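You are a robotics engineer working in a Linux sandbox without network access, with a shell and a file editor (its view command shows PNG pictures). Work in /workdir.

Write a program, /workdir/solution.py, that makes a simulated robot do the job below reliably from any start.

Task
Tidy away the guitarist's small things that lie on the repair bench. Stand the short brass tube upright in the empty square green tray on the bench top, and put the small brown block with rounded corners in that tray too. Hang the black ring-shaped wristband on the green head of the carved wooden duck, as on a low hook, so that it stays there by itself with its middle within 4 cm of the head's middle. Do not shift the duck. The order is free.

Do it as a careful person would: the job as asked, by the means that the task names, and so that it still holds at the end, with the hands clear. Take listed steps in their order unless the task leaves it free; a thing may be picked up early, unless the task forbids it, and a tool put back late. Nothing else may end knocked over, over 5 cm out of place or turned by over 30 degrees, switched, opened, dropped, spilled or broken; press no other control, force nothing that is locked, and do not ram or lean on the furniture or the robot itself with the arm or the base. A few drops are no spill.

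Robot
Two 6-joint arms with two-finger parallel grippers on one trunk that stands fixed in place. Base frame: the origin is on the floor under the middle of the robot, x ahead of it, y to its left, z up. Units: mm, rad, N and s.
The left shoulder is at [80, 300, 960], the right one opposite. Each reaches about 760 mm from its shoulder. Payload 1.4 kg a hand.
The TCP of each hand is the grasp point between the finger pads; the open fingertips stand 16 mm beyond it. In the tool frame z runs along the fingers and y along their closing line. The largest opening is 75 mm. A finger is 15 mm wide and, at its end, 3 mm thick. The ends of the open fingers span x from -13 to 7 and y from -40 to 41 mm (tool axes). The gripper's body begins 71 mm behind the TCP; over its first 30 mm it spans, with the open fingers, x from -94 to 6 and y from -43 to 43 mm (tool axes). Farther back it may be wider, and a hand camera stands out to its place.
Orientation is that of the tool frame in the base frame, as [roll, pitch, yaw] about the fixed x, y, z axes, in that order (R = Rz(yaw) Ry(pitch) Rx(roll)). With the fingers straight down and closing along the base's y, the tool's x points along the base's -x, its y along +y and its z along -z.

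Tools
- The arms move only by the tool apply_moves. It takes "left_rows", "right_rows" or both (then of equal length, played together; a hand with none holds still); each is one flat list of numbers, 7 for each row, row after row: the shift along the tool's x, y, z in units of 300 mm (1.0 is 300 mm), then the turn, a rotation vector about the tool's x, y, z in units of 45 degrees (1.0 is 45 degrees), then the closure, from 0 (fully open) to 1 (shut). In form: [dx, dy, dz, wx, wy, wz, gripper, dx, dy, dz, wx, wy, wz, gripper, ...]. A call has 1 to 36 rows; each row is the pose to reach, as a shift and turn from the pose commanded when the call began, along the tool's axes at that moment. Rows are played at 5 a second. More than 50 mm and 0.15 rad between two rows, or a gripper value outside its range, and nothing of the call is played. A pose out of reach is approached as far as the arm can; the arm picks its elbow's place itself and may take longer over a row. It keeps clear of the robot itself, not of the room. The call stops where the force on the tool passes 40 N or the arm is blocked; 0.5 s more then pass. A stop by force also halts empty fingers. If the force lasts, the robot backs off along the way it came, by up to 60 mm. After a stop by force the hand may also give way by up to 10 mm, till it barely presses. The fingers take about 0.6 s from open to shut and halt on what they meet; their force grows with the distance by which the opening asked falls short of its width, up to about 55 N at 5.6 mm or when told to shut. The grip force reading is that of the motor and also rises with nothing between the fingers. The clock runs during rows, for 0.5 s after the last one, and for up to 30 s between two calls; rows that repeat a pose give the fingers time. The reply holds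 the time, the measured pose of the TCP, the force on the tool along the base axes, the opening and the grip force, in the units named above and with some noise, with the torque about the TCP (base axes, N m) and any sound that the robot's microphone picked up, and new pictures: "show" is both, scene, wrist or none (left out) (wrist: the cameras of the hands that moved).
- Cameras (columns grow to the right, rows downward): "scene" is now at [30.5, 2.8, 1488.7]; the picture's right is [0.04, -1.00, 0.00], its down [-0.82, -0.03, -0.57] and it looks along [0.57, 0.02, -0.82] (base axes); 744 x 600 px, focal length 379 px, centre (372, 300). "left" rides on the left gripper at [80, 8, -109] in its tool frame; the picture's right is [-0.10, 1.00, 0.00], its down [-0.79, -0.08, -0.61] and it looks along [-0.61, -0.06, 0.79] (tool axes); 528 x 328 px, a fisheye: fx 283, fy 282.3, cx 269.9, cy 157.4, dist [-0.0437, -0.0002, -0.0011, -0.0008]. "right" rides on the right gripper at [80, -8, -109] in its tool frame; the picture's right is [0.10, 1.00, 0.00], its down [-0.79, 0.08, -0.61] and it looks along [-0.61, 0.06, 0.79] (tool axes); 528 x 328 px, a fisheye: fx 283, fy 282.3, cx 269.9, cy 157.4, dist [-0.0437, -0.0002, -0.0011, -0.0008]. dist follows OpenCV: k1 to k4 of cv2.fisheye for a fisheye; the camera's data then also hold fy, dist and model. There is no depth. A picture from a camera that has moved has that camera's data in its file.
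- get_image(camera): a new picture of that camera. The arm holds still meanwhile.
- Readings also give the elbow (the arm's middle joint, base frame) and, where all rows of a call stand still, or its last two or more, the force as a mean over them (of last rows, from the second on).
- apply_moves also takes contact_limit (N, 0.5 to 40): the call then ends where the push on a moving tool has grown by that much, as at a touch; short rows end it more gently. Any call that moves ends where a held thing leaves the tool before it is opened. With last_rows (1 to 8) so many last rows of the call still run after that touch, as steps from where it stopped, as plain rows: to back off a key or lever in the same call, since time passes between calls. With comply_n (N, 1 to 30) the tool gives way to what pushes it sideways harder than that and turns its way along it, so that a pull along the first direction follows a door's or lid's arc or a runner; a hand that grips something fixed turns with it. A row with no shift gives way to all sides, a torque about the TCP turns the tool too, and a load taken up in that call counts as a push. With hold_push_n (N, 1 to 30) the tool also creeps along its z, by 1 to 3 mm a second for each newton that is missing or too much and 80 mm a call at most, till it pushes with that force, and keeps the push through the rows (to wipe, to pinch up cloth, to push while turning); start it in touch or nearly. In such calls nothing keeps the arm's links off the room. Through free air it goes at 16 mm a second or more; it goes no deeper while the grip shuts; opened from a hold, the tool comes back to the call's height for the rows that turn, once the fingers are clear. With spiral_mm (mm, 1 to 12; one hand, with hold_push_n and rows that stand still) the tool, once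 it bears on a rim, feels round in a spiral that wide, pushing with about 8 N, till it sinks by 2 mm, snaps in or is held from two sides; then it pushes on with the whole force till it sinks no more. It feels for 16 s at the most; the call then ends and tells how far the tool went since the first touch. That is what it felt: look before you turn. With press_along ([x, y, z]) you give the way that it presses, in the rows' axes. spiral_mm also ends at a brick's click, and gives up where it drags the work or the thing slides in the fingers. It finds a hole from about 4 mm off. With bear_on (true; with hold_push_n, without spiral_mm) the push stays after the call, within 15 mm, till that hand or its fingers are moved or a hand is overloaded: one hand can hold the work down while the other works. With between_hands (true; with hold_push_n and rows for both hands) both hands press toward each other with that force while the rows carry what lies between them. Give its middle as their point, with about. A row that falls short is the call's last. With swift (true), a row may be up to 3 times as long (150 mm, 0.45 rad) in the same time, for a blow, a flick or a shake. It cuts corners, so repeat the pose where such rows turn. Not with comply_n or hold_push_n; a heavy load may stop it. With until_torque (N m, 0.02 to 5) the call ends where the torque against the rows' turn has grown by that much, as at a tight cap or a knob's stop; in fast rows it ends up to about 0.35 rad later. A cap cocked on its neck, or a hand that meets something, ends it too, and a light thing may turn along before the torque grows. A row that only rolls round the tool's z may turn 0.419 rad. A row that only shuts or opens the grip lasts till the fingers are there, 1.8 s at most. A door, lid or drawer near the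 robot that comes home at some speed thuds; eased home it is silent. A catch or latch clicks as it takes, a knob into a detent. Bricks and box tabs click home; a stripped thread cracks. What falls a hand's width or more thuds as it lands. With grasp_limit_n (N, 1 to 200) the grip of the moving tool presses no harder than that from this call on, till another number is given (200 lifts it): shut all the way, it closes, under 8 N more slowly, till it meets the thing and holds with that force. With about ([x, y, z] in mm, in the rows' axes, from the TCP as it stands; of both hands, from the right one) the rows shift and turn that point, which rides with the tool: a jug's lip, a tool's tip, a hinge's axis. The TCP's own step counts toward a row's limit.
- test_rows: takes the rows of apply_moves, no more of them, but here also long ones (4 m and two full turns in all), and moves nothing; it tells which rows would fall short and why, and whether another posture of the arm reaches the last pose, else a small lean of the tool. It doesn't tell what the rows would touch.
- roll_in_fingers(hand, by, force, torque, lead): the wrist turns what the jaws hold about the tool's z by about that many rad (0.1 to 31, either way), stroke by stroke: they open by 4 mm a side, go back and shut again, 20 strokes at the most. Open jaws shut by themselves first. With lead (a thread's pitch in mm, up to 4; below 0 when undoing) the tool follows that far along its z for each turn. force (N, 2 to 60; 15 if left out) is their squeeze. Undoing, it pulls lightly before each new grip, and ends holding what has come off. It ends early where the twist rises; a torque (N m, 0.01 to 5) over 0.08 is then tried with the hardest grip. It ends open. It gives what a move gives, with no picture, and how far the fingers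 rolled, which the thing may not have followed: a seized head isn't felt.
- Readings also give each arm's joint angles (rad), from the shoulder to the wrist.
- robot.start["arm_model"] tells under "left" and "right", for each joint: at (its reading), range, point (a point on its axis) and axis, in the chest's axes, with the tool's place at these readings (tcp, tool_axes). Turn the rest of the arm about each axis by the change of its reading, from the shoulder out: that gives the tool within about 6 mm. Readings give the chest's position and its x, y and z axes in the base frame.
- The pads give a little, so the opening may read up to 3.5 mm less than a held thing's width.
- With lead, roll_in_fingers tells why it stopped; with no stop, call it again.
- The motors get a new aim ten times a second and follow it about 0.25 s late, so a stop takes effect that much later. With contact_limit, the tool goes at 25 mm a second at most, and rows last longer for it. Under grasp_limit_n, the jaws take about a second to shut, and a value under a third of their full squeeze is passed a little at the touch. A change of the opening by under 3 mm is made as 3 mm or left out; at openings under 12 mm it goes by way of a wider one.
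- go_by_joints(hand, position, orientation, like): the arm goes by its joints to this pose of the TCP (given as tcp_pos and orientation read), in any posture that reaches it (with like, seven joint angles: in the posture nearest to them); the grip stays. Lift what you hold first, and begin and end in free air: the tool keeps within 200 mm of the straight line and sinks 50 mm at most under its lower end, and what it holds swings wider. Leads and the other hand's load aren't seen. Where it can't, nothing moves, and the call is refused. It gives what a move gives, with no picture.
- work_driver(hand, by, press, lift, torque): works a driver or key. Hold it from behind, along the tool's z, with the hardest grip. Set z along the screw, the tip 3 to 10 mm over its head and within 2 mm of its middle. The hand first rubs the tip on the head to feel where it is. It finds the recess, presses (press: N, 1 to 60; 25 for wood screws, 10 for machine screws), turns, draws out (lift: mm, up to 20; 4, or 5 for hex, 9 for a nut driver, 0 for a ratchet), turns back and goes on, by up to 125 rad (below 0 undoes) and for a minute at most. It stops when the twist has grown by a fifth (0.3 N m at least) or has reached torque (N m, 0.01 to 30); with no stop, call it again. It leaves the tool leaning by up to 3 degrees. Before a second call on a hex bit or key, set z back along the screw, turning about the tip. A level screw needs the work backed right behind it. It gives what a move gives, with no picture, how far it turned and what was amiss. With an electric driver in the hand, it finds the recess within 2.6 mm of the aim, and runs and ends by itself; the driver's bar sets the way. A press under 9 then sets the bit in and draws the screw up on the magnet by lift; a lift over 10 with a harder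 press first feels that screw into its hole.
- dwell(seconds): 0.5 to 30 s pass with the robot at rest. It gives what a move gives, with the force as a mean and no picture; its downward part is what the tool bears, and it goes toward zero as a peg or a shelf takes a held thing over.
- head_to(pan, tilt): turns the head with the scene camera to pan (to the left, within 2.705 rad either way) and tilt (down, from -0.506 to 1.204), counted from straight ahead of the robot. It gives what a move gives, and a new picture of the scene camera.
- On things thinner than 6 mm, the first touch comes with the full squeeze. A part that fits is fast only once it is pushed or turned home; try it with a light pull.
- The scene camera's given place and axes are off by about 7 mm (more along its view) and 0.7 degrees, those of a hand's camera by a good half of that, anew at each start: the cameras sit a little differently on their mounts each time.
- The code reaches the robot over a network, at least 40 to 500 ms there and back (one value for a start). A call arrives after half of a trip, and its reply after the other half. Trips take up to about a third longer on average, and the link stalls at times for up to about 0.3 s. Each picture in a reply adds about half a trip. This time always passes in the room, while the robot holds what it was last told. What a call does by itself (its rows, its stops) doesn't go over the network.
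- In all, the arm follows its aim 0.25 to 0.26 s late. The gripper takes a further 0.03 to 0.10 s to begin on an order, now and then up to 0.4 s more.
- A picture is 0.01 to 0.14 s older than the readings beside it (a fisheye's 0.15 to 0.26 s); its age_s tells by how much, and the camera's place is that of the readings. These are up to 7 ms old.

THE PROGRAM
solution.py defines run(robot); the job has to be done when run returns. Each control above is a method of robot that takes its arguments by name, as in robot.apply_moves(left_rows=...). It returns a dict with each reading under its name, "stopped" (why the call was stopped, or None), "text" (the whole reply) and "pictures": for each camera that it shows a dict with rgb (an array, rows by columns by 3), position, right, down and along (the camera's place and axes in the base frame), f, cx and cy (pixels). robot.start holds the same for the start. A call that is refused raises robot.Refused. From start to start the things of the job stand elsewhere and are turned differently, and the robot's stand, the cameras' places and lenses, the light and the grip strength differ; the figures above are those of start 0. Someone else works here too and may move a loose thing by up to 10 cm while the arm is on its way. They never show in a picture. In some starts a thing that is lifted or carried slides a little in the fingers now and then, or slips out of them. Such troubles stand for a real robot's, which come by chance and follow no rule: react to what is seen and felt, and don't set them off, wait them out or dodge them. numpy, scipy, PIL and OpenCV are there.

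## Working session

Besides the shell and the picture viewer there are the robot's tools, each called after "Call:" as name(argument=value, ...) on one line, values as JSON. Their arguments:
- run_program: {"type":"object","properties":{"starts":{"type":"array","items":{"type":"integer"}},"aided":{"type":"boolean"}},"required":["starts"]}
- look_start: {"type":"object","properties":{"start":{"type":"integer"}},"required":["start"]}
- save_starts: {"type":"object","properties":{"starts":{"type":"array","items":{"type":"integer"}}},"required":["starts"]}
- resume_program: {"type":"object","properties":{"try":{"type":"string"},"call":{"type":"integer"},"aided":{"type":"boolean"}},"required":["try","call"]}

Start 0 reads:
time_s: 0.0
left_tcp_pos: [397.6, 299.6, 886.0]
left_orientation: [3.136, 0.004, 3.134]
left_ft_force: [-0.4, -0.1, 1.1]
left_torque: [0.03, -0.01, 0.0]
left_grip_width: 75.0
left_finger_force: 0.1
left_joint angles: [0.005, 0.464, 0.0, 1.627, 1.047, 1.576, -0.003]
left_elbow: [198.1, 298.9, 1196.0]
right_tcp_pos: [398.9, -300.7, 884.7]
right_orientation: [3.136, 0.008, -3.141]
right_ft_force: [0.9, 0.3, -0.9]
right_torque: [0.02, -0.02, 0.01]
right_grip_width: 75.0
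right_finger_force: 0.1
right_joint angles: [-0.003, 0.466, 0.0, 1.628, 1.038, 1.566, -0.003]
right_elbow: [199.0, -300.9, 1196.0]
chest position: [0.2, -0.1, 959.8]
chest axes: [[1.0, 0.0, 0.0], [0.0, 1.0, 0.0], [0.0, 0.0, 1.0]]
head pan, tilt: [0.038, 0.963]
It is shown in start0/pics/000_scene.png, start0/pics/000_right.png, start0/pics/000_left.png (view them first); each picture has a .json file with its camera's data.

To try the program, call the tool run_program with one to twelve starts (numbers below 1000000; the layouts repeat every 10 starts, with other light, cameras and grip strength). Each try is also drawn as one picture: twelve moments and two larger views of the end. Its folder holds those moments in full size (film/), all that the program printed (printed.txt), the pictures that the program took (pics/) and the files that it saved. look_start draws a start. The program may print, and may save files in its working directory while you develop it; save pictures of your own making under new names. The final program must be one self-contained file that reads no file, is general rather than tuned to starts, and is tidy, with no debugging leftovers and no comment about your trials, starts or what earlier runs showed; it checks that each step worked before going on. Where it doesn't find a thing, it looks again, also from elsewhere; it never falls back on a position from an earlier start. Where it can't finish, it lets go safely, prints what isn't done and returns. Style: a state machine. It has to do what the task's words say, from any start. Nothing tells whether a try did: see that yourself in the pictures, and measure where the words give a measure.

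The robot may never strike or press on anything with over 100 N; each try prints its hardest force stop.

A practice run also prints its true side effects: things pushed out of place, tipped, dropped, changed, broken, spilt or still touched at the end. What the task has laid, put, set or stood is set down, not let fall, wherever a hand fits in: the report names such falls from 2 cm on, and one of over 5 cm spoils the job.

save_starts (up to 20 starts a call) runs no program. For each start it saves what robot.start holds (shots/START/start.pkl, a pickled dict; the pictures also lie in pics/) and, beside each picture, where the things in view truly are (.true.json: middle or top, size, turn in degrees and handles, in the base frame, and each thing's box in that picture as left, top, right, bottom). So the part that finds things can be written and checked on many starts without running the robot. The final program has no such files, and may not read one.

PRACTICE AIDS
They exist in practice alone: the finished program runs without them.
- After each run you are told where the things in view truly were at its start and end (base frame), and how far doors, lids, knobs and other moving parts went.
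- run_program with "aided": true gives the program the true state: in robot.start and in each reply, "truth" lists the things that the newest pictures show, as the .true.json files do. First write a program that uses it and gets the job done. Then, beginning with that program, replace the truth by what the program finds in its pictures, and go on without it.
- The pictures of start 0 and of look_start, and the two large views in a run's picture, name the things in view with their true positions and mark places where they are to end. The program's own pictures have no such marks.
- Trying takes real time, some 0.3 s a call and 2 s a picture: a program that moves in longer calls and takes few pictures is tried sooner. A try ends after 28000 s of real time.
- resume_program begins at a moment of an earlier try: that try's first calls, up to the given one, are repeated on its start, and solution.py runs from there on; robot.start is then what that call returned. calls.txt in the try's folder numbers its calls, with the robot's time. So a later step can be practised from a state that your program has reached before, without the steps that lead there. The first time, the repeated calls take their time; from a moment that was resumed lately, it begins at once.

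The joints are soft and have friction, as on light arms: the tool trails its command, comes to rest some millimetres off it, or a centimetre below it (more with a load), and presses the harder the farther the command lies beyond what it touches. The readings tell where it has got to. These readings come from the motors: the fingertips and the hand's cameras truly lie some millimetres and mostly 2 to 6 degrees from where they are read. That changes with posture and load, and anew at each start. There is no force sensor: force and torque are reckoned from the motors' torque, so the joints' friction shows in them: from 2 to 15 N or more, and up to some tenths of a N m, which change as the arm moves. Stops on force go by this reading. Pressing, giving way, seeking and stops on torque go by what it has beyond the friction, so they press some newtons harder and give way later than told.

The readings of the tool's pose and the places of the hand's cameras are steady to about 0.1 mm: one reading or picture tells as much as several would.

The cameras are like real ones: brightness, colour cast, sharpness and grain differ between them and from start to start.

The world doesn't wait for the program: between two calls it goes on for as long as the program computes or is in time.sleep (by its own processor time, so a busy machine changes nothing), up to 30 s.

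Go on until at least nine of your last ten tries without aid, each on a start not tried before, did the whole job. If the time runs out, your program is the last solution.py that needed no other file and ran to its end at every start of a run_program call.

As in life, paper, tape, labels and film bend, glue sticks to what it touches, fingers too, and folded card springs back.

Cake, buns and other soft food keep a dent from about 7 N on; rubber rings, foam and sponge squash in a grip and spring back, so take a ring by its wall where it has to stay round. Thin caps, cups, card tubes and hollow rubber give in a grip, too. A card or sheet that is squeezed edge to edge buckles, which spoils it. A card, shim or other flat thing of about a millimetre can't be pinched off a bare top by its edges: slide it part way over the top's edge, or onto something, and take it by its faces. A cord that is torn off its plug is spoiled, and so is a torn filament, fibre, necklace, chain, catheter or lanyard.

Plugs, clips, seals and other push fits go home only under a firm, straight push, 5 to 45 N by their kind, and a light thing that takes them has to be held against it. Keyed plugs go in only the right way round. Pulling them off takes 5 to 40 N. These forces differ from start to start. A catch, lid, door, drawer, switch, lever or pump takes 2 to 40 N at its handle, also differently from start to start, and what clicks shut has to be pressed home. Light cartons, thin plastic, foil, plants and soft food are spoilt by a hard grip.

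```bash
cd /workdir; ls -laR . | head -50; cat start0/pics/*.json; nproc; python3 -c "import numpy, scipy, cv2, PIL; print(numpy.__version__, scipy.__version__, cv2.__version__, PIL.__version__)"; python3 --version
```

```text
.:
total 16
drwxr-xr-x  4 agent agent 4096 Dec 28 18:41 .
drwxr-xr-x 22 root  root  4096 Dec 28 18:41 ..
drwxr-xr-x  2 agent agent 4096 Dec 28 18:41 pics
drwxr-xr-x  3 agent agent 4096 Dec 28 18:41 start0

./pics:
total 8
drwxr-xr-x 2 agent agent 4096 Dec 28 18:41 .
drwxr-xr-x 4 agent agent 4096 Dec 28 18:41 ..

./start0:
total 12
drwxr-xr-x 3 agent agent 4096 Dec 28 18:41 .
drwxr-xr-x 4 agent agent 4096 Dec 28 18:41 ..
drwxr-xr-x 2 agent agent 4096 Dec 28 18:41 pics

./start0/pics:
total 1148
drwxr-xr-x 2 agent agent   4096 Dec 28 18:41 .
drwxr-xr-x 3 agent agent   4096 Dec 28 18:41 ..
-rw-r--r-- 1 agent agent    274 Jan  1  1970 000_left.json
-rw-r--r-- 1 agent agent 233994 Jan  1  1970 000_left.png
-rw-r--r-- 1 agent agent    274 Jan  1  1970 000_right.json
-rw-r--r-- 1 agent agent 267407 Jan  1  1970 000_right.png
-rw-r--r-- 1 agent agent    192 Jan  1  1970 000_scene.json
-rw-r--r-- 1 agent agent 643441 Jan  1  1970 000_scene.png
{"position": [317.1, 308.5, 995.3], "right": [0.1043, 0.9945, 0.0062], "down": [0.785, -0.0861, 0.6134], "along": [0.6106, -0.0591, -0.7897], "f": 283.0, "cx": 269.9, "cy": 157.4, "fy": 282.3, "dist": [-0.0437, -0.0002, -0.0011, -0.0008], "model": "fisheye", "age_s": 0.249}{"position": [317.5, -309.6, 993.0], "right": [-0.0988, 0.9951, 0.0053], "down": [0.7821, 0.0743, 0.6186], "along": [0.6152, 0.0652, -0.7857], "f": 283.0, "cx": 269.9, "cy": 157.4, "fy": 282.3, "dist": [-0.0437, -0.0002, -0.0011, -0.0008], "model": "fisheye", "age_s": 0.17}{"position": [30.5, 2.8, 1488.7], "right": [0.0376, -0.9993, 0.0], "down": [-0.8204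, -0.0309, -0.571], "along": [0.5706, 0.0215, -0.8209], "f": 378.7, "cx": 372.0, "cy": 300.0, "age_s": 0.084}2
2.3.5 1.16.1 4.12.0 12.3.0
Python 3.13.15
```

View /workdir/start0/pics/000_scene.png

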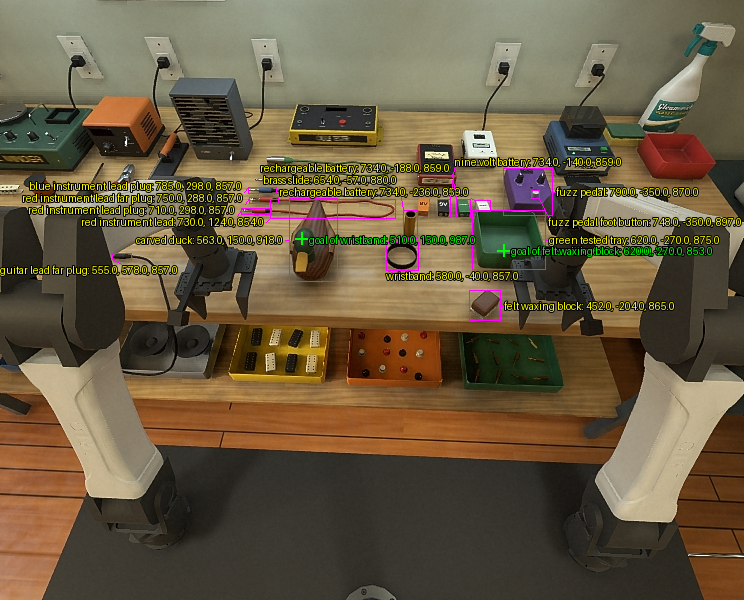

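View /workdir/start0/pics/000_right.png

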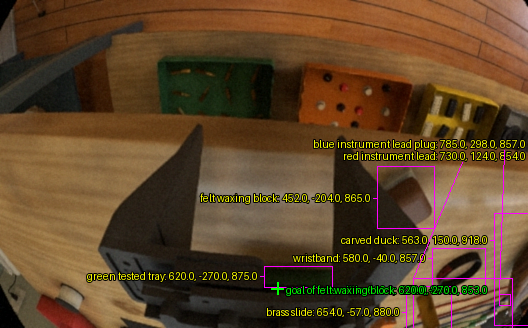

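View /workdir/start0/pics/000_left.png

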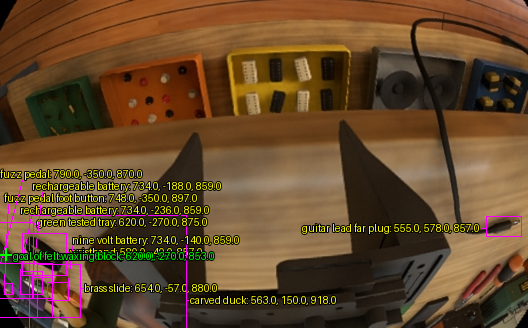

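Call:
save_starts(starts=[0,1,2,3,4,5,6,7,8,9,10,11,12,13,14,15,16,17,18,19])

```text
shots/0: start.pkl, pics/000_scene.true.json, pics/000_right.true.json, pics/000_left.true.json
shots/1: start.pkl, pics/000_scene.true.json, pics/000_right.true.json, pics/000_left.true.json
shots/2: start.pkl, pics/000_scene.true.json, pics/000_right.true.json, pics/000_left.true.json
shots/3: start.pkl, pics/000_scene.true.json, pics/000_right.true.json, pics/000_left.true.json
shots/4: start.pkl, pics/000_scene.true.json, pics/000_right.true.json, pics/000_left.true.json
shots/5: start.pkl, pics/000_scene.true.json, pics/000_right.true.json, pics/000_left.true.json
shots/6: start.pkl, pics/000_scene.true.json, pics/000_right.true.json, pics/000_left.true.json
shots/7: start.pkl, pics/000_scene.true.json, pics/000_right.true.json, pics/000_left.true.json
shots/8: start.pkl, pics/000_scene.true.json, pics/000_right.true.json, pics/000_left.true.json
shots/9: start.pkl, pics/000_scene.true.json, pics/000_right.true.json, pics/000_left.true.json
shots/10: start.pkl, pics/000_scene.true.json, pics/000_right.true.json, pics/000_left.true.json
shots/11: start.pkl, pics/000_scene.true.json, pics/000_right.true.json, pics/000_left.true.json
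shots/12: start.pkl, pics/000_scene.true.json, pics/000_right.true.json, pics/000_left.true.json
shots/13: start.pkl, pics/000_scene.true.json, pics/000_right.true.json, pics/000_left.true.json
shots/14: start.pkl, pics/000_scene.true.json, pics/000_right.true.json, pics/000_left.true.json
shots/15: start.pkl, pics/000_scene.true.json, pics/000_right.true.json, pics/000_left.true.json
shots/16: start.pkl, pics/000_scene.true.json, pics/000_right.true.json, pics/000_left.true.json
shots/17: start.pkl, pics/000_scene.true.json, pics/000_right.true.json, pics/000_left.true.json
shots/18: start.pkl, pics/000_scene.true.json, pics/000_right.true.json, pics/000_left.true.json
shots/19: start.pkl, pics/000_scene.true.json, pics/000_right.true.json, pics/000_left.true.json
```

```bash
cd /workdir; ls -la shots/0 shots/0/pics; cat shots/0/pics/000_scene.true.json; python3 -c "
import pickle
d=pickle.load(open('shots/0/start.pkl','rb'))
for k,v in d.items():
    if k=='pictures':
        for c,p in v.items(): print(c,{a:(b if a!='rgb' else b.shape) for a,b in p.items()})
    else: print(k,repr(v))
"
```

```text
shots/0:
total 2340
drwxr-xr-x  3 agent agent    4096 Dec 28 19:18 .
drwxr-xr-x 22 agent agent    4096 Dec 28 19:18 ..
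drwxr-xr-x  2 agent agent    4096 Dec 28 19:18 pics
-rw-r--r--  1 agent agent 2383225 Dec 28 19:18 start.pkl

shots/0/pics:
total 1164
drwxr-xr-x 2 agent agent   4096 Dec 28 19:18 .
drwxr-xr-x 3 agent agent   4096 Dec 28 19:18 ..
-rw-r--r-- 1 agent agent    274 Jan  1  1970 000_left.json
-rw-r--r-- 1 agent agent 226064 Jan  1  1970 000_left.png
-rw-r--r-- 1 agent agent   2697 Jan  1  1970 000_left.true.json
-rw-r--r-- 1 agent agent    274 Jan  1  1970 000_right.json
-rw-r--r-- 1 agent agent 272442 Jan  1  1970 000_right.png
-rw-r--r-- 1 agent agent   2627 Jan  1  1970 000_right.true.json
-rw-r--r-- 1 agent agent    192 Jan  1  1970 000_scene.json
-rw-r--r-- 1 agent agent 652410 Jan  1  1970 000_scene.png
-rw-r--r-- 1 agent agent   2859 Jan  1  1970 000_scene.true.json
{"time_s": 0.0, "things": [{"name": "brass slide", "centre": [654.0, -57.0, 880.0], "size": [25.0, 25.0, 60.0], "yaw": -162.0, "tilt": 0, "foot_top_z": [850.0, 910.0], "box": [403, 210, 417, 238]}, {"name": "green tested tray", "top": [620.0, -270.0, 853.0], "size": [118.0, 118.0], "yaw": 0.0}, {"name": "felt waxing block", "centre": [452.0, -204.0, 865.0], "size": [50.0, 35.0, 30.0], "yaw": 136.0, "tilt": 0, "foot_top_z": [850.0, 880.0], "box": [469, 290, 500, 320]}, {"name": "wristband", "centre": [580.0, -40.0, 857.0], "size": [68.0, 65.0, 14.0], "yaw": 0.0, "tilt": 0, "foot_top_z": [850.0, 864.0], "box": [386, 242, 418, 270]}, {"name": "carved duck", "centre": [563.0, 150.0, 918.0], "size": [223.0, 90.0, 136.0], "yaw": 0.0, "tilt": 0, "foot_top_z": [850.0, 986.0], "box": [289, 198, 337, 281]}, {"name": "green tested tray", "centre": [620.0, -270.0, 875.0], "size": [130.0, 130.0, 50.0], "yaw": 0.0, "tilt": 0, "foot_top_z": [850.0, 900.0], "box": [472, 210, 545, 269]}, {"name": "red instrument lead plug",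 "centre": [710.0, 298.0, 857.0], "size": [13.0, 13.0, 44.0], "yaw": 0.0, "tilt": 90, "foot_top_z": [850.0, 863.0], "box": [241, 208, 271, 214]}, {"name": "guitar lead far plug", "centre": [555.0, 578.0, 857.0], "size": [13.0, 13.0, 44.0], "yaw": -1.0, "tilt": 90, "foot_top_z": [850.0, 864.0], "box": [112, 253, 131, 259]}, {"name": "rechargeable battery", "centre": [734.0, -236.0, 859.0], "size": [26.0, 18.0, 48.0], "yaw": 99.0, "tilt": 90, "foot_top_z": [850.0, 867.0], "box": [475, 200, 490, 211]}, {"name": "fuzz pedal foot button", "centre": [748.0, -350.0, 897.0], "handles": [[748.0, -350.0, 903.0]], "moves": "slides", "axis": [0.0, 0.0, -1.0], "now": -0.0, "shut_open": [0.0, 3.0], "box": [531, 190, 539, 198]}, {"name": "red instrument lead far plug", "centre": [750.0, 288.0, 857.0], "size": [13.0, 13.0, 44.0], "yaw": 0.0, "tilt": 90, "foot_top_z": [850.0, 863.0], "box": [249, 197, 278, 203]}, {"name": "rechargeable battery", "centre": [734.0, -188.0, 859.0], "size": [26.0, 18.0, 48.0], "yaw": 94.0, "tilt": 90, "foot_top_z": [850.0, 867.0], "box": [456, 199, 470, 217]}, {"name": "nine volt battery", "centre": [734.0, -140.0, 859.0], "size": [26.0, 18.0, 48.0], "yaw": 89.0, "tilt": 90, "foot_top_z": [850.0, 867.0], "box": [437, 199, 450, 217]}, {"name": "red instrument lead", "centre": [730.0, 124.0, 854.0], "corners": [[750.0, 268.0, 857.0], [710.0, 278.0, 857.0], [719.0, -15.0, 853.0], [738.0, -19.0, 853.0]], "top_z": 857.0, "box": [270, 199, 395, 218]}, {"name": "blue instrument lead plug", "centre": [785.0, 298.0, 857.0], "size": [13.0, 13.0, 44.0], "yaw": 0.0, "tilt": 90, "foot_top_z": [850.0, 863.0], "box": [248, 187, 276, 193]}, {"name": "fuzz pedal", "centre": [790.0, -350.0, 870.0], "size": [95.0, 135.0, 40.0], "yaw": -90.0, "tilt": 0, "foot_top_z": [850.0, 890.0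], "box": [503, 168, 552, 215]}]}stopped None
text 'time_s: 0.0\nleft_tcp_pos: [397.6, 299.6, 886.0]\nleft_orientation: [3.136, 0.004, 3.134]\nleft_ft_force: [-0.4, -0.1, 1.1]\nleft_torque: [0.03, -0.01, 0.0]\nleft_grip_width: 75.0\nleft_finger_force: 0.1\nleft_joint angles: [0.005, 0.464, 0.0, 1.627, 1.047, 1.576, -0.003]\nleft_elbow: [198.1, 298.9, 1196.0]\nright_tcp_pos: [398.9, -300.7, 884.7]\nright_orientation: [3.136, 0.008, -3.141]\nright_ft_force: [0.9, 0.3, -0.9]\nright_torque: [0.02, -0.02, 0.01]\nright_grip_width: 75.0\nright_finger_force: 0.1\nright_joint angles: [-0.003, 0.466, 0.0, 1.628, 1.038, 1.566, -0.003]\nright_elbow: [199.0, -300.9, 1196.0]\nchest position: [0.2, -0.1, 959.8]\nchest axes: [[1.0, 0.0, 0.0], [0.0, 1.0, 0.0], [0.0, 0.0, 1.0]]\nhead pan, tilt: [0.038, 0.963]'
time_s 0.0
left_tcp_pos [397.6, 299.6, 886.0]
left_orientation [3.136, 0.004, 3.134]
left_ft_force [-0.4, -0.1, 1.1]
left_torque [0.03, -0.01, 0.0]
left_grip_width 75.0
left_finger_force 0.1
left_joint angles [0.005, 0.464, 0.0, 1.627, 1.047, 1.576, -0.003]
left_elbow [198.1, 298.9, 1196.0]
right_tcp_pos [398.9, -300.7, 884.7]
right_orientation [3.136, 0.008, -3.141]
right_ft_force [0.9, 0.3, -0.9]
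right_torque [0.02, -0.02, 0.01]
right_grip_width 75.0
right_finger_force 0.1
right_joint angles [-0.003, 0.466, 0.0, 1.628, 1.038, 1.566, -0.003]
right_elbow [199.0, -300.9, 1196.0]
chest position [0.2, -0.1, 959.8]
chest axes [[1.0, 0.0, 0.0], [0.0, 1.0, 0.0], [0.0, 0.0, 1.0]]
head pan, tilt [0.038, 0.963]
scene {'position': array([  30.5,    2.8, 1488.7]), 'right': array([ 0.0376, -0.9993,  0.    ]), 'down': array([-0.8204, -0.0309, -0.571 ]), 'along': array([ 0.5706,  0.0215, -0.8209]), 'f': 378.7, 'cx': 372.0, 'cy': 300.0, 'age_s': 0.084, 'rgb': (600, 744, 3)}
right {'position': array([ 317.5, -309.6,  993. ]), 'right': array([-0.0988,  0.9951,  0.0053]), 'down': array([0.7821, 0.0743, 0.6186]), 'along': array([ 0.6152,  0.0652, -0.7857]), 'f': 283.0, 'cx': 269.9, 'cy': 157.4, 'fy': 282.3, 'dist': array([-0.0437, -0.0002, -0.0011, -0.0008]), 'model': 'fisheye', 'age_s': 0.17, 'rgb': (328, 528, 3)}
left {'position': array([317.1, 308.5, 995.3]), 'right': array([0.1043, 0.9945, 0.0062]), 'down': array([ 0.785 , -0.0861,  0.6134]), 'along': array([ 0.6106, -0.0591, -0.7897]), 'f': 283.0, 'cx': 269.9, 'cy': 157.4, 'fy': 282.3, 'dist': array([-0.0437, -0.0002, -0.0011, -0.0008]), 'model': 'fisheye', 'age_s': 0.249, 'rgb': (328, 528, 3)}
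arm_model {'left': {'at': [0.00471, 0.46408, 0.0, 1.6263, 1.0472, 1.57656, -0.00297], 'range': [[-2.58309, 3.01942], [-1.53589, 2.05949], [0.0, 0.0], [0.03491, 3.05433], [-1.53589, 1.53589], [0.03491, 3.10669], [-2.05949, 2.05949]], 'point': [[60.0, 300.0, -40.9], [80.0, 299.9, 0.0], [80.0, 299.9, 0.0], [198.2, 299.3, 236.1], [440.6, 298.2, 166.5], [480.4, 298.0, 92.7], [441.1, 298.4, 57.2]], 'axis': [[0.0, 0.0, -1.0], [0.0046, 1.0, 0.0], [0.0, 0.0, 0.0], [0.0046, 1.0, 0.0], [0.0046, 1.0, 0.0], [1.0, -0.0046, 0.0041], [-0.0042, -0.0057, 1.0]], 'slides': [False, False, False, False, False, False, False], 'tcp': [397.6, 299.5, -74.0], 'tool_axes': [[-1.0, 0.0077, -0.0041], [0.0076, 1.0, 0.0057], [0.0042, 0.0057, -1.0]]}, 'right': {'at': [-0.00419, 0.46583, 0.0, 1.62804, 1.0383, 1.56521, -0.00436], 'range': [[-2.58309, 3.01942], [-1.53589, 2.05949], [0.0, 0.0], [0.03491, 3.05433], [-1.53589, 1.53589], [0.03491, 3.10669], [-2.05949, 2.05949]], 'point': [[60.0, -300.0, -40.9], [80.0, -300.1, 0.0], [80.0, -300.1, 0.0], [198.6, -300.6, 235.9], [440.8, -301.6, 165.5], [481.0, -301.8, 91.9], [441.8, -301.4, 56.2]], 'axis': [[0.0, 0.0, 1.0], [0.0042, 1.0, 0.0], [0.0, 0.0, 0.0], [0.0042, 1.0, 0.0], [0.0042, 1.0, 0.0], [-0.9999, 0.0042, -0.0095], [0.0096, 0.0056, -0.9999]], 'slides': [False, False, False, False, False, False, False], 'tcp': [399.1, -300.7, -75.2], 'tool_axes': [[-1.0, -0.0001, -0.0096], [-0.0002, 1.0, 0.0056], [0.0096, 0.0056, -0.9999]]}}
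```

View /workdir/shots/0/pics/000_scene.png

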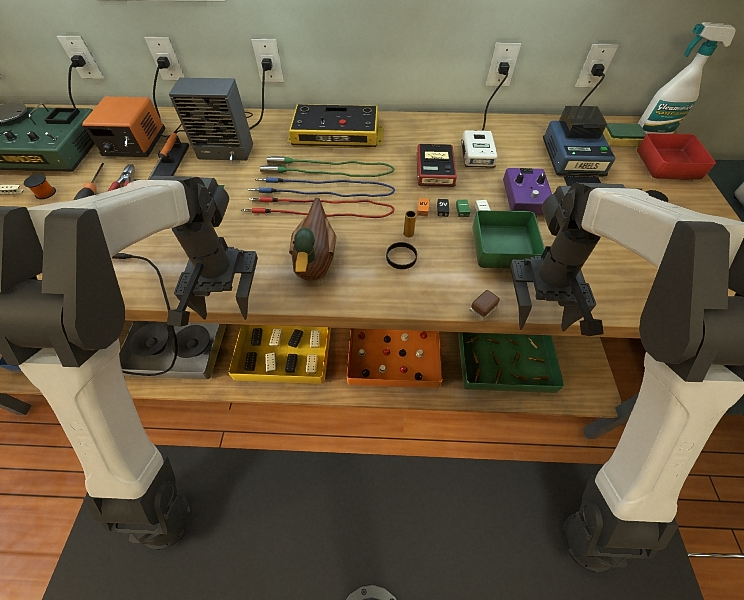

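```bash
cd /workdir; mkdir -p w; cat > w/ov.py <<'E'
import json,pickle,numpy as np,cv2
names=['brass slide','green tested tray','felt waxing block','wristband','carved duck']
for s in range(20):
    d=pickle.load(open(f'shots/{s}/start.pkl','rb'))
    t=json.load(open(f'shots/{s}/pics/000_scene.true.json'))['things']
    p=d['pictures']['scene']
    print(s,'cam',p['position'],p['f'],d['head pan, tilt'],d['left_tcp_pos'],d['right_tcp_pos'],d['chest position'])
    for x in t:
        if x['name'] in names and 'centre' in x: print('    ',x['name'],x['centre'],x['size'],x['yaw'],x['tilt'],x['foot_top_z'])
    if s<10: print('     others',sorted(set(x['name'] for x in t if x['name'] not in names)))
ims=[cv2.imread(f'shots/{s}/pics/000_scene.png')[60:400] for s in range(20)]
for k in range(4):
    sub=ims[k*6:k*6+6]
    while len(sub)<6: sub.append(np.zeros_like(ims[0]))
    cv2.imwrite(f'w/ov{k}.png',np.vstack([np.hstack(sub[i*2:i*2+2]) for i in range(3)]))
E
python3 w/ov.py
```

```text
0 cam [  30.5    2.8 1488.7] 378.7 [0.038, 0.963] [397.6, 299.6, 886.0] [398.9, -300.7, 884.7] [0.2, -0.1, 959.8]
     brass slide [654.0, -57.0, 880.0] [25.0, 25.0, 60.0] -162.0 0 [850.0, 910.0]
     felt waxing block [452.0, -204.0, 865.0] [50.0, 35.0, 30.0] 136.0 0 [850.0, 880.0]
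     wristband [580.0, -40.0, 857.0] [68.0, 65.0, 14.0] 0.0 0 [850.0, 864.0]
     carved duck [563.0, 150.0, 918.0] [223.0, 90.0, 136.0] 0.0 0 [850.0, 986.0]
     green tested tray [620.0, -270.0, 875.0] [130.0, 130.0, 50.0] 0.0 0 [850.0, 900.0]
     others ['blue instrument lead plug', 'fuzz pedal', 'fuzz pedal foot button', 'guitar lead far plug', 'nine volt battery', 'rechargeable battery', 'red instrument lead', 'red instrument lead far plug', 'red instrument lead plug']
1 cam [  36.7   20.2 1500.2] 306.3 [0.239, 0.82] [393.8, 299.7, 891.8] [394.0, -302.7, 884.6] [-0.0, -0.1, 960.0]
     brass slide [516.0, -38.0, 880.0] [25.0, 25.0, 60.0] -106.0 0 [850.0, 910.0]
     felt waxing block [625.0, -93.0, 865.0] [50.0, 35.0, 30.0] -22.0 0 [850.0, 880.0]
     wristband [580.0, 10.0, 857.0] [68.0, 65.0, 14.0] 0.0 0 [850.0, 864.0]
     carved duck [563.0, 200.0, 918.0] [223.0, 90.0, 136.0] 0.0 0 [850.0, 986.0]
     green tested tray [620.0, -220.0, 875.0] [130.0, 130.0, 50.0] 0.0 0 [850.0, 900.0]
     others ['blue instrument lead plug', 'fuzz pedal', 'fuzz pedal foot button', 'guitar lead far plug', 'nine volt battery', 'rechargeable battery', 'red instrument lead', 'red instrument lead far plug', 'red instrument lead plug']
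2 cam [  37.1  -13.8 1498.7] 303.9 [-0.164, 0.838] [398.1, 299.3, 885.9] [397.5, -299.8, 884.7] [-0.0, 0.0, 960.1]
     brass slide [654.0, -26.0, 880.0] [25.0, 25.0, 60.0] -165.0 0 [850.0, 910.0]
     felt waxing block [444.0, -71.0, 865.0] [50.0, 35.0, 30.0] 57.0 0 [850.0, 880.0]
     wristband [580.0, 10.0, 857.0] [68.0, 65.0, 14.0] 0.0 0 [850.0, 864.0]
     carved duck [563.0, 200.0, 918.0] [223.0, 90.0, 136.0] 0.0 0 [850.0, 986.0]
     green tested tray [620.0, -220.0, 875.0] [130.0, 130.0, 50.0] 0.0 0 [850.0, 900.0]
     others ['blue instrument lead plug', 'fuzz pedal', 'fuzz pedal foot button', 'guitar lead far plug', 'nine volt battery', 'rechargeable battery', 'red instrument lead', 'red instrument lead far plug', 'red instrument lead plug']
3 cam [  27.3    1.7 1485.1] 347.3 [0.023, 1.011] [306.1, 297.9, 884.3] [397.6, -299.2, 883.0] [0.0, 0.1, 959.9]
     brass slide [645.0, -65.0, 880.0] [25.0, 25.0, 60.0] -163.0 0 [850.0, 910.0]
     felt waxing block [447.0, -112.0, 865.0] [50.0, 35.0, 30.0] -3.0 0 [850.0, 880.0]
     wristband [580.0, 60.0, 857.0] [68.0, 65.0, 14.0] 0.0 0 [850.0, 864.0]
     carved duck [563.0, 250.0, 918.0] [223.0, 90.0, 136.0] 0.0 0 [850.0, 986.0]
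     green tested tray [620.0, -170.0, 875.0] [130.0, 130.0, 50.0] 0.0 0 [850.0, 900.0]
     others ['fuzz pedal', 'fuzz pedal foot button', 'fuzz pedal fuzz knob', 'fuzz pedal level knob', 'label roll', 'nine volt battery', 'rechargeable battery', 'red instrument lead', 'red instrument lead plug']
4 cam [  24.     5.5 1482. ] 380.6 [0.079, 1.054] [397.8, 301.1, 884.9] [397.2, -299.5, 884.6] [0.1, 0.0, 960.0]
     brass slide [572.0, -66.0, 880.0] [25.0, 25.0, 60.0] -59.0 0 [850.0, 910.0]
     felt waxing block [454.0, -107.0, 865.0] [50.0, 35.0, 30.0] -77.0 0 [850.0, 880.0]
     wristband [580.0, 10.0, 857.0] [68.0, 65.0, 14.0] 0.0 0 [850.0, 864.0]
     carved duck [563.0, 200.0, 918.0] [223.0, 90.0, 136.0] 0.0 0 [850.0, 986.0]
     green tested tray [620.0, -220.0, 875.0] [130.0, 130.0, 50.0] 0.0 0 [850.0, 900.0]
     others ['blue instrument lead plug', 'fuzz pedal', 'fuzz pedal foot button', 'guitar lead far plug', 'nine volt battery', 'rechargeable battery', 'red instrument lead', 'red instrument lead far plug', 'red instrument lead plug']
5 cam [  39.5    2.5 1490.3] 280.0 [0.028, 0.883] [397.4, 302.8, 884.8] [397.0, -302.6, 884.0] [-0.0, -0.0, 959.9]
     brass slide [459.0, -4.0, 880.0] [25.0, 25.0, 60.0] 153.0 0 [850.0, 910.0]
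     felt waxing block [426.0, -170.0, 865.0] [50.0, 35.0, 30.0] -98.0 0 [850.0, 880.0]
     wristband [530.0, 10.0, 857.0] [68.0, 65.0, 14.0] 0.0 0 [850.0, 864.0]
     carved duck [513.0, 200.0, 918.0] [223.0, 90.0, 136.0] 0.0 0 [850.0, 986.0]
     green tested tray [570.0, -220.0, 875.0] [130.0, 130.0, 50.0] 0.0 0 [850.0, 900.0]
     others ['blue instrument lead plug', 'fuzz pedal', 'fuzz pedal foot button', 'fuzz pedal level knob', 'guitar lead far plug', 'rechargeable battery', 'red instrument lead', 'red instrument lead far plug', 'red instrument lead plug']
6 cam [  23.2    2.5 1481.1] 347.2 [0.037, 1.068] [396.6, 297.3, 884.7] [394.1, -300.3, 884.2] [0.1, 0.0, 959.9]
     brass slide [547.0, -71.0, 880.0] [25.0, 25.0, 60.0] -101.0 0 [850.0, 910.0]
     felt waxing block [476.0, -33.0, 865.0] [50.0, 35.0, 30.0] -37.0 0 [850.0, 880.0]
     wristband [580.0, 10.0, 857.0] [68.0, 65.0, 14.0] 0.0 0 [850.0, 864.0]
     carved duck [563.0, 200.0, 918.0] [223.0, 90.0, 136.0] 0.0 0 [850.0, 986.0]
     green tested tray [620.0, -220.0, 875.0] [130.0, 130.0, 50.0] 0.0 0 [850.0, 900.0]
     others ['blue instrument lead plug', 'fuzz pedal', 'fuzz pedal foot button', 'guitar lead far plug', 'nine volt battery', 'rechargeable battery', 'red instrument lead', 'red instrument lead far plug', 'red instrument lead plug']
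7 cam [ 3.6600e+01 -5.0000e-01  1.4964e+03] 316.4 [-0.007, 0.866] [398.2, 299.7, 884.8] [393.8, -299.5, 884.2] [0.1, 0.1, 959.9]
     brass slide [453.0, -25.0, 880.0] [25.0, 25.0, 60.0] 147.0 0 [850.0, 910.0]
     felt waxing block [419.0, -160.0, 865.0] [50.0, 35.0, 30.0] -20.0 0 [850.0, 880.0]
     wristband [530.0, 10.0, 857.0] [68.0, 65.0, 14.0] 0.0 0 [850.0, 864.0]
     carved duck [513.0, 200.0, 918.0] [223.0, 90.0, 136.0] 0.0 0 [850.0, 986.0]
     green tested tray [570.0, -220.0, 875.0] [130.0, 130.0, 50.0] 0.0 0 [850.0, 900.0]
     others ['blue instrument lead plug', 'fuzz pedal', 'fuzz pedal foot button', 'guitar lead far plug', 'nine volt battery', 'rechargeable battery', 'red instrument lead', 'red instrument lead far plug', 'red instrument lead plug']
8 cam [  22.3   12.7 1481.2] 332.8 [0.183, 1.065] [305.8, 300.2, 884.3] [398.9, -301.9, 884.8] [0.1, 0.1, 959.9]
     brass slide [514.0, 6.0, 880.0] [25.0, 25.0, 60.0] 28.0 0 [850.0, 910.0]
     felt waxing block [483.0, 84.0, 865.0] [50.0, 35.0, 30.0] 7.0 0 [850.0, 880.0]
     wristband [580.0, 60.0, 857.0] [68.0, 65.0, 14.0] 0.0 0 [850.0, 864.0]
     carved duck [563.0, 250.0, 918.0] [223.0, 90.0, 136.0] 0.0 0 [850.0, 986.0]
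     green tested tray [620.0, -170.0, 875.0] [130.0, 130.0, 50.0] 0.0 0 [850.0, 900.0]
     others ['fuzz pedal', 'fuzz pedal foot button', 'fuzz pedal fuzz knob', 'fuzz pedal level knob', 'label roll', 'nine volt battery', 'rechargeable battery', 'red instrument lead', 'red instrument lead plug']
9 cam [  31.2   13.5 1490.8] 287.3 [0.173, 0.935] [397.3, 302.9, 885.8] [397.5, -303.2, 884.7] [0.0, -0.1, 959.8]
     brass slide [516.0, -40.0, 880.0] [25.0, 25.0, 60.0] 178.0 0 [850.0, 910.0]
     felt waxing block [458.0, -152.0, 865.0] [50.0, 35.0, 30.0] 175.0 0 [850.0, 880.0]
     wristband [580.0, 10.0, 857.0] [68.0, 65.0, 14.0] 0.0 0 [850.0, 864.0]
     carved duck [563.0, 200.0, 918.0] [223.0, 90.0, 136.0] 0.0 0 [850.0, 986.0]
     green tested tray [620.0, -220.0, 875.0] [130.0, 130.0, 50.0] 0.0 0 [850.0, 900.0]
     others ['blue instrument lead plug', 'fuzz pedal', 'fuzz pedal foot button', 'guitar lead far plug', 'nine volt battery', 'rechargeable battery', 'red instrument lead', 'red instrument lead far plug', 'red instrument lead plug']
10 cam [  44.1    6.2 1509.1] 370.0 [0.068, 0.721] [397.8, 299.6, 885.9] [398.9, -300.8, 885.0] [0.0, 0.1, 959.9]
     brass slide [654.0, -57.0, 880.0] [25.0, 25.0, 60.0] -162.0 0 [850.0, 910.0]
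     felt waxing block [452.0, -204.0, 865.0] [50.0, 35.0, 30.0] 136.0 0 [850.0, 880.0]
     wristband [580.0, -40.0, 857.0] [68.0, 65.0, 14.0] 0.0 0 [850.0, 864.0]
     carved duck [563.0, 150.0, 918.0] [223.0, 90.0, 136.0] 0.0 0 [850.0, 986.0]
     green tested tray [620.0, -270.0, 875.0] [130.0, 130.0, 50.0] 0.0 0 [850.0, 900.0]
11 cam [  42.4   11.9 1507. ] 374.0 [0.134, 0.744] [393.8, 299.1, 891.6] [394.6, -300.8, 884.1] [0.1, -0.1, 960.0]
     brass slide [516.0, -38.0, 880.0] [25.0, 25.0, 60.0] -106.0 0 [850.0, 910.0]
     felt waxing block [625.0, -93.0, 865.0] [50.0, 35.0, 30.0] -22.0 0 [850.0, 880.0]
     wristband [580.0, 10.0, 857.0] [68.0, 65.0, 14.0] 0.0 0 [850.0, 864.0]
     carved duck [563.0, 200.0, 918.0] [223.0, 90.0, 136.0] 0.0 0 [850.0, 986.0]
     green tested tray [620.0, -220.0, 875.0] [130.0, 130.0, 50.0] 0.0 0 [850.0, 900.0]
12 cam [  39.7   12.2 1502.4] 368.5 [0.141, 0.796] [397.9, 299.3, 885.0] [397.2, -299.9, 884.3] [-0.0, -0.0, 960.0]
     brass slide [654.0, -26.0, 880.0] [25.0, 25.0, 60.0] -165.0 0 [850.0, 910.0]
     felt waxing block [444.0, -71.0, 865.0] [50.0, 35.0, 30.0] 57.0 0 [850.0, 880.0]
     wristband [580.0, 10.0, 857.0] [68.0, 65.0, 14.0] 0.0 0 [850.0, 864.0]
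     carved duck [563.0, 200.0, 918.0] [223.0, 90.0, 136.0] 0.0 0 [850.0, 986.0]
     green tested tray [620.0, -220.0, 875.0] [130.0, 130.0, 50.0] 0.0 0 [850.0, 900.0]
13 cam [  25.4   19.3 1485.8] 304.5 [0.264, 1.002] [305.8, 299.1, 884.0] [397.4, -301.6, 882.6] [-0.2, 0.1, 960.0]
     brass slide [645.0, -65.0, 880.0] [25.0, 25.0, 60.0] -163.0 0 [850.0, 910.0]
     felt waxing block [447.0, -112.0, 865.0] [50.0, 35.0, 30.0] -3.0 0 [850.0, 880.0]
     wristband [580.0, 60.0, 857.0] [68.0, 65.0, 14.0] 0.0 0 [850.0, 864.0]
     carved duck [563.0, 250.0, 918.0] [223.0, 90.0, 136.0] 0.0 0 [850.0, 986.0]
     green tested tray [620.0, -170.0, 875.0] [130.0, 130.0, 50.0] 0.0 0 [850.0, 900.0]
14 cam [  38.4   -9.3 1499.7] 377.7 [-0.11, 0.827] [397.7, 303.6, 885.8] [397.5, -299.6, 884.6] [0.0, 0.1, 959.9]
     brass slide [572.0, -66.0, 880.0] [25.0, 25.0, 60.0] -59.0 0 [850.0, 910.0]
     felt waxing block [454.0, -107.0, 865.0] [50.0, 35.0, 30.0] -77.0 0 [850.0, 880.0]
     wristband [580.0, 10.0, 857.0] [68.0, 65.0, 14.0] 0.0 0 [850.0, 864.0]
     carved duck [563.0, 200.0, 918.0] [223.0, 90.0, 136.0] 0.0 0 [850.0, 986.0]
     green tested tray [620.0, -220.0, 875.0] [130.0, 130.0, 50.0] 0.0 0 [850.0, 900.0]
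15 cam [  40.1    1.6 1501.6] 352.5 [0.019, 0.805] [397.4, 296.9, 884.5] [397.0, -299.3, 884.0] [-0.0, 0.0, 960.0]
     brass slide [459.0, -4.0, 880.0] [25.0, 25.0, 60.0] 153.0 0 [850.0, 910.0]
     felt waxing block [426.0, -170.0, 865.0] [50.0, 35.0, 30.0] -98.0 0 [850.0, 880.0]
     wristband [530.0, 10.0, 857.0] [68.0, 65.0, 14.0] 0.0 0 [850.0, 864.0]
     carved duck [513.0, 200.0, 918.0] [223.0, 90.0, 136.0] 0.0 0 [850.0, 986.0]
     green tested tray [570.0, -220.0, 875.0] [130.0, 130.0, 50.0] 0.0 0 [850.0, 900.0]
16 cam [  30.8    4.3 1489.1] 357.0 [0.056, 0.958] [396.9, 303.0, 885.2] [393.9, -302.1, 884.4] [0.0, -0.1, 960.0]
     brass slide [547.0, -71.0, 880.0] [25.0, 25.0, 60.0] -101.0 0 [850.0, 910.0]
     felt waxing block [476.0, -33.0, 865.0] [50.0, 35.0, 30.0] -37.0 0 [850.0, 880.0]
     wristband [580.0, 10.0, 857.0] [68.0, 65.0, 14.0] 0.0 0 [850.0, 864.0]
     carved duck [563.0, 200.0, 918.0] [223.0, 90.0, 136.0] 0.0 0 [850.0, 986.0]
     green tested tray [620.0, -220.0, 875.0] [130.0, 130.0, 50.0] 0.0 0 [850.0, 900.0]
17 cam [  37.    15.  1498.8] 323.3 [0.178, 0.836] [398.1, 299.2, 885.0] [393.9, -299.7, 884.2] [-0.0, 0.0, 960.1]
     brass slide [453.0, -25.0, 880.0] [25.0, 25.0, 60.0] 147.0 0 [850.0, 910.0]
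     felt waxing block [419.0, -160.0, 865.0] [50.0, 35.0, 30.0] -20.0 0 [850.0, 880.0]
     wristband [530.0, 10.0, 857.0] [68.0, 65.0, 14.0] 0.0 0 [850.0, 864.0]
     carved duck [513.0, 200.0, 918.0] [223.0, 90.0, 136.0] 0.0 0 [850.0, 986.0]
     green tested tray [570.0, -220.0, 875.0] [130.0, 130.0, 50.0] 0.0 0 [850.0, 900.0]
18 cam [  41.9   -0.  1504.6] 361.5 [0.0, 0.77] [306.0, 300.1, 884.6] [399.3, -300.5, 884.6] [0.0, 0.1, 960.0]
     brass slide [514.0, 6.0, 880.0] [25.0, 25.0, 60.0] 28.0 0 [850.0, 910.0]
     felt waxing block [483.0, 84.0, 865.0] [50.0, 35.0, 30.0] 7.0 0 [850.0, 880.0]
     wristband [580.0, 60.0, 857.0] [68.0, 65.0, 14.0] 0.0 0 [850.0, 864.0]
     carved duck [563.0, 250.0, 918.0] [223.0, 90.0, 136.0] 0.0 0 [850.0, 986.0]
     green tested tray [620.0, -170.0, 875.0] [130.0, 130.0, 50.0] 0.0 0 [850.0, 900.0]
19 cam [  33.8   -4.5 1492.8] 354.7 [-0.058, 0.911] [397.5, 300.7, 885.8] [397.6, -300.8, 884.6] [0.0, 0.1, 960.0]
     brass slide [516.0, -40.0, 880.0] [25.0, 25.0, 60.0] 178.0 0 [850.0, 910.0]
     felt waxing block [458.0, -152.0, 865.0] [50.0, 35.0, 30.0] 175.0 0 [850.0, 880.0]
     wristband [580.0, 10.0, 857.0] [68.0, 65.0, 14.0] 0.0 0 [850.0, 864.0]
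     carved duck [563.0, 200.0, 918.0] [223.0, 90.0, 136.0] 0.0 0 [850.0, 986.0]
     green tested tray [620.0, -220.0, 875.0] [130.0, 130.0, 50.0] 0.0 0 [850.0, 900.0]
```

View /workdir/w/ov0.png

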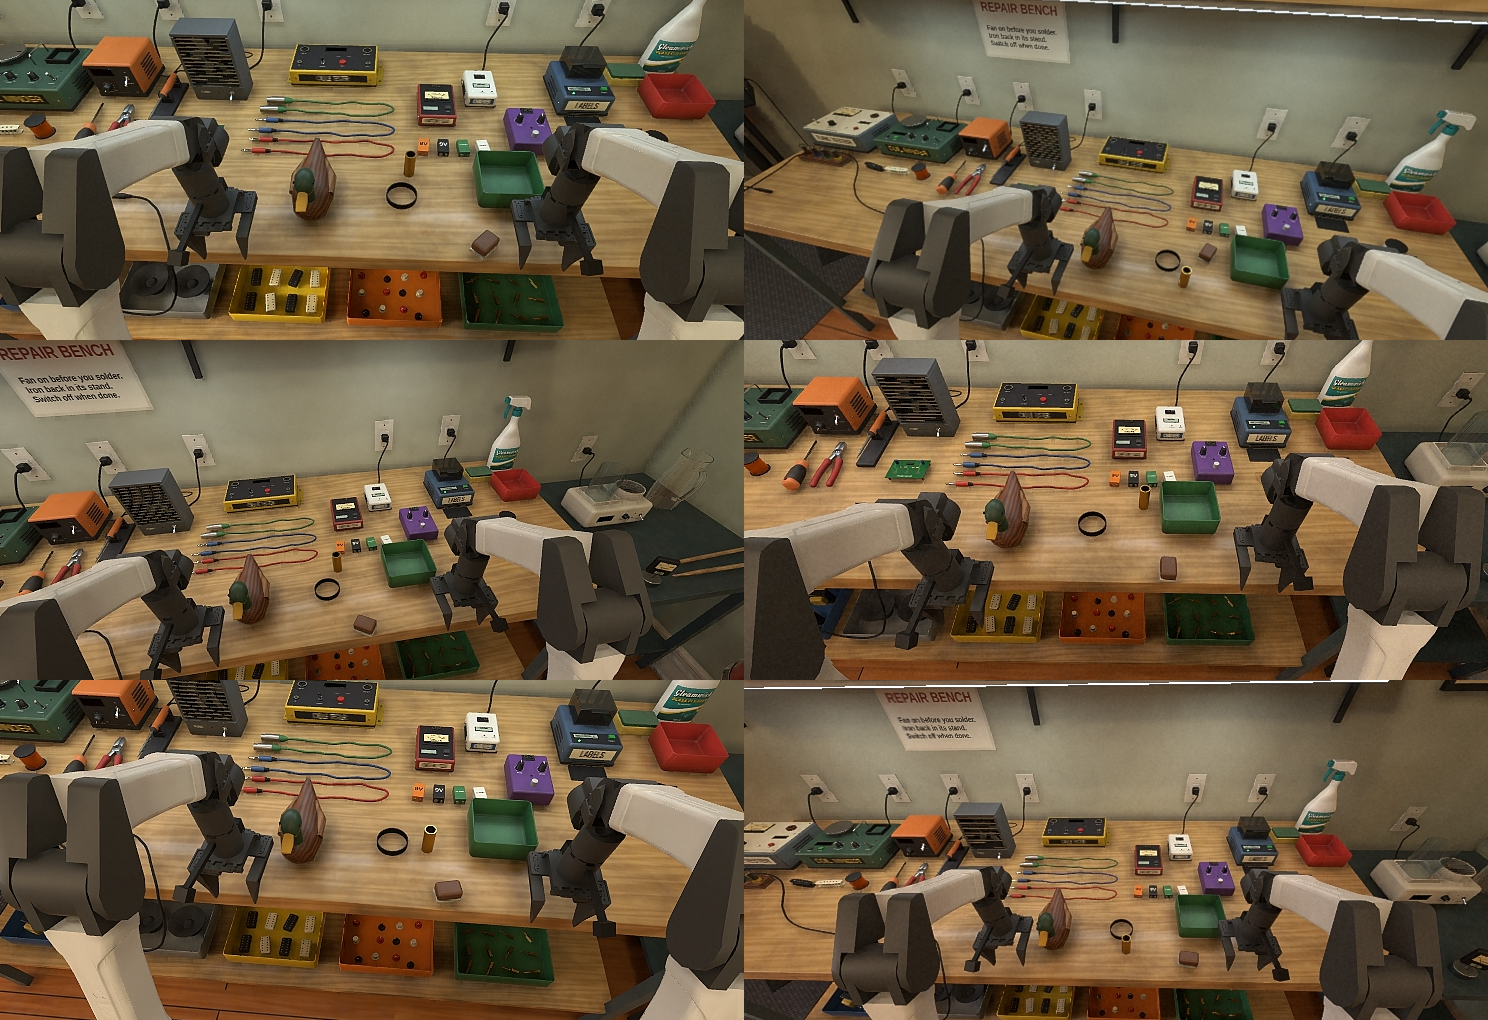

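View /workdir/w/ov1.png

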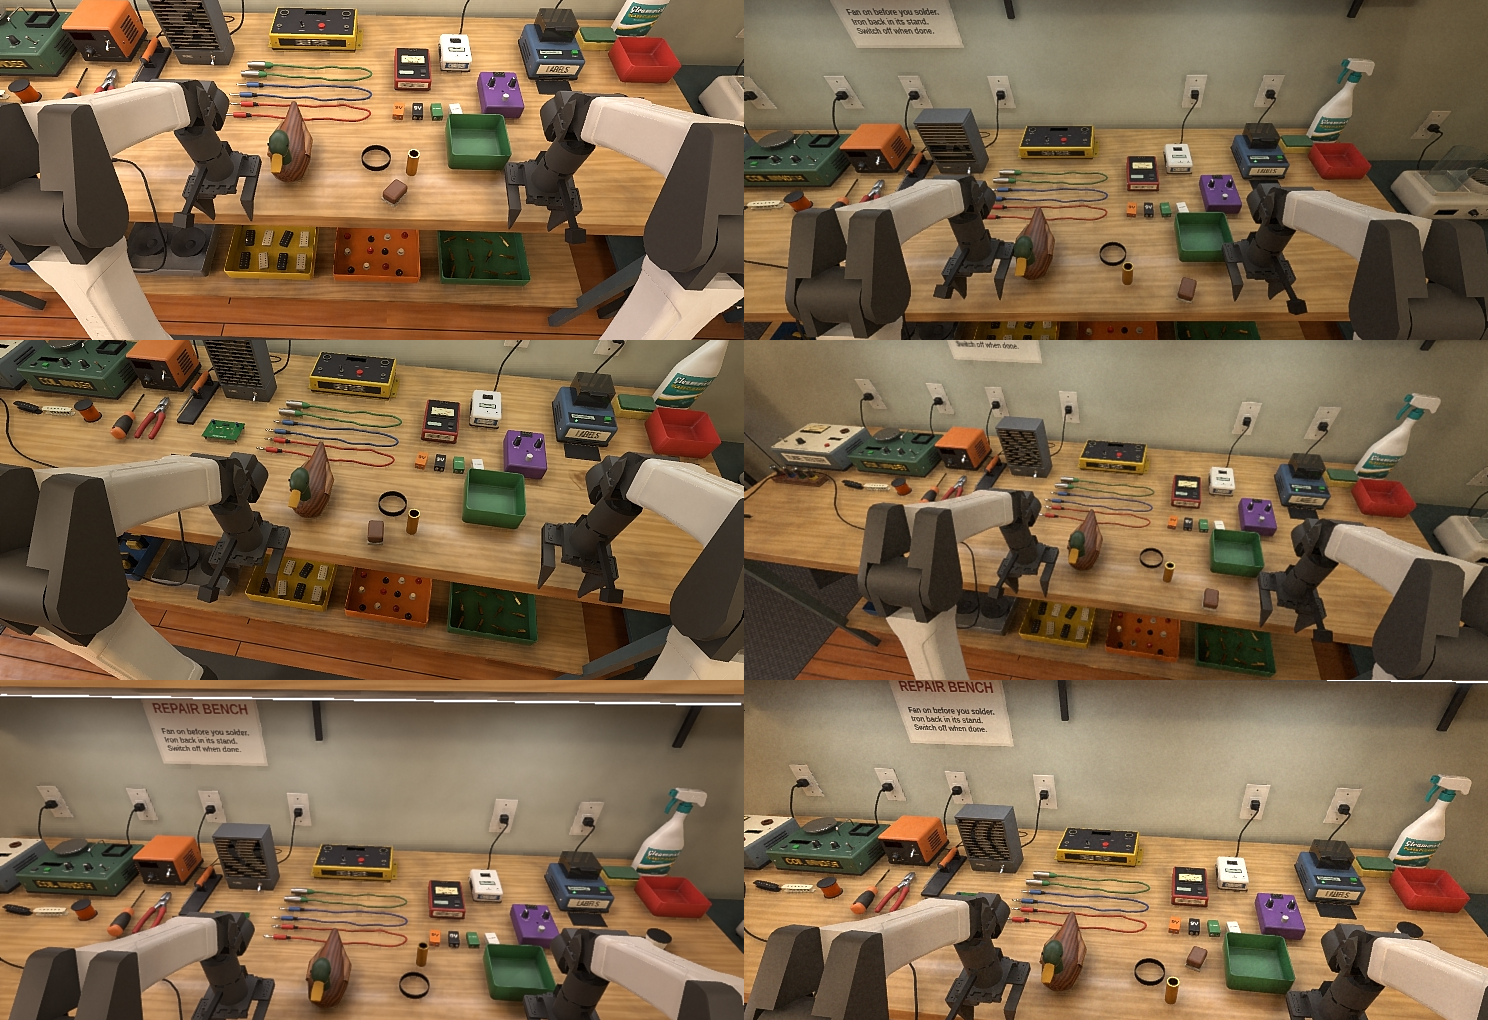

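```bash
cd /workdir; python3 -c "
import cv2,numpy as np
a=cv2.imread('shots/0/pics/000_scene.png')[185:330,270:560]
b=cv2.imread('shots/4/pics/000_scene.png')[140:285,260:550]
cv2.imwrite('w/z.png',cv2.resize(np.vstack([a,b]),None,fx=4,fy=4,interpolation=cv2.INTER_CUBIC))
ims=[cv2.imread(f'shots/{s}/pics/000_{c}.png') for s in (0,1,3,5) for c in ('left','right')]
cv2.imwrite('w/z2.png',np.vstack([np.hstack(ims[i*2:i*2+2]) for i in range(4)]))
"
```

```text
(no output)
```

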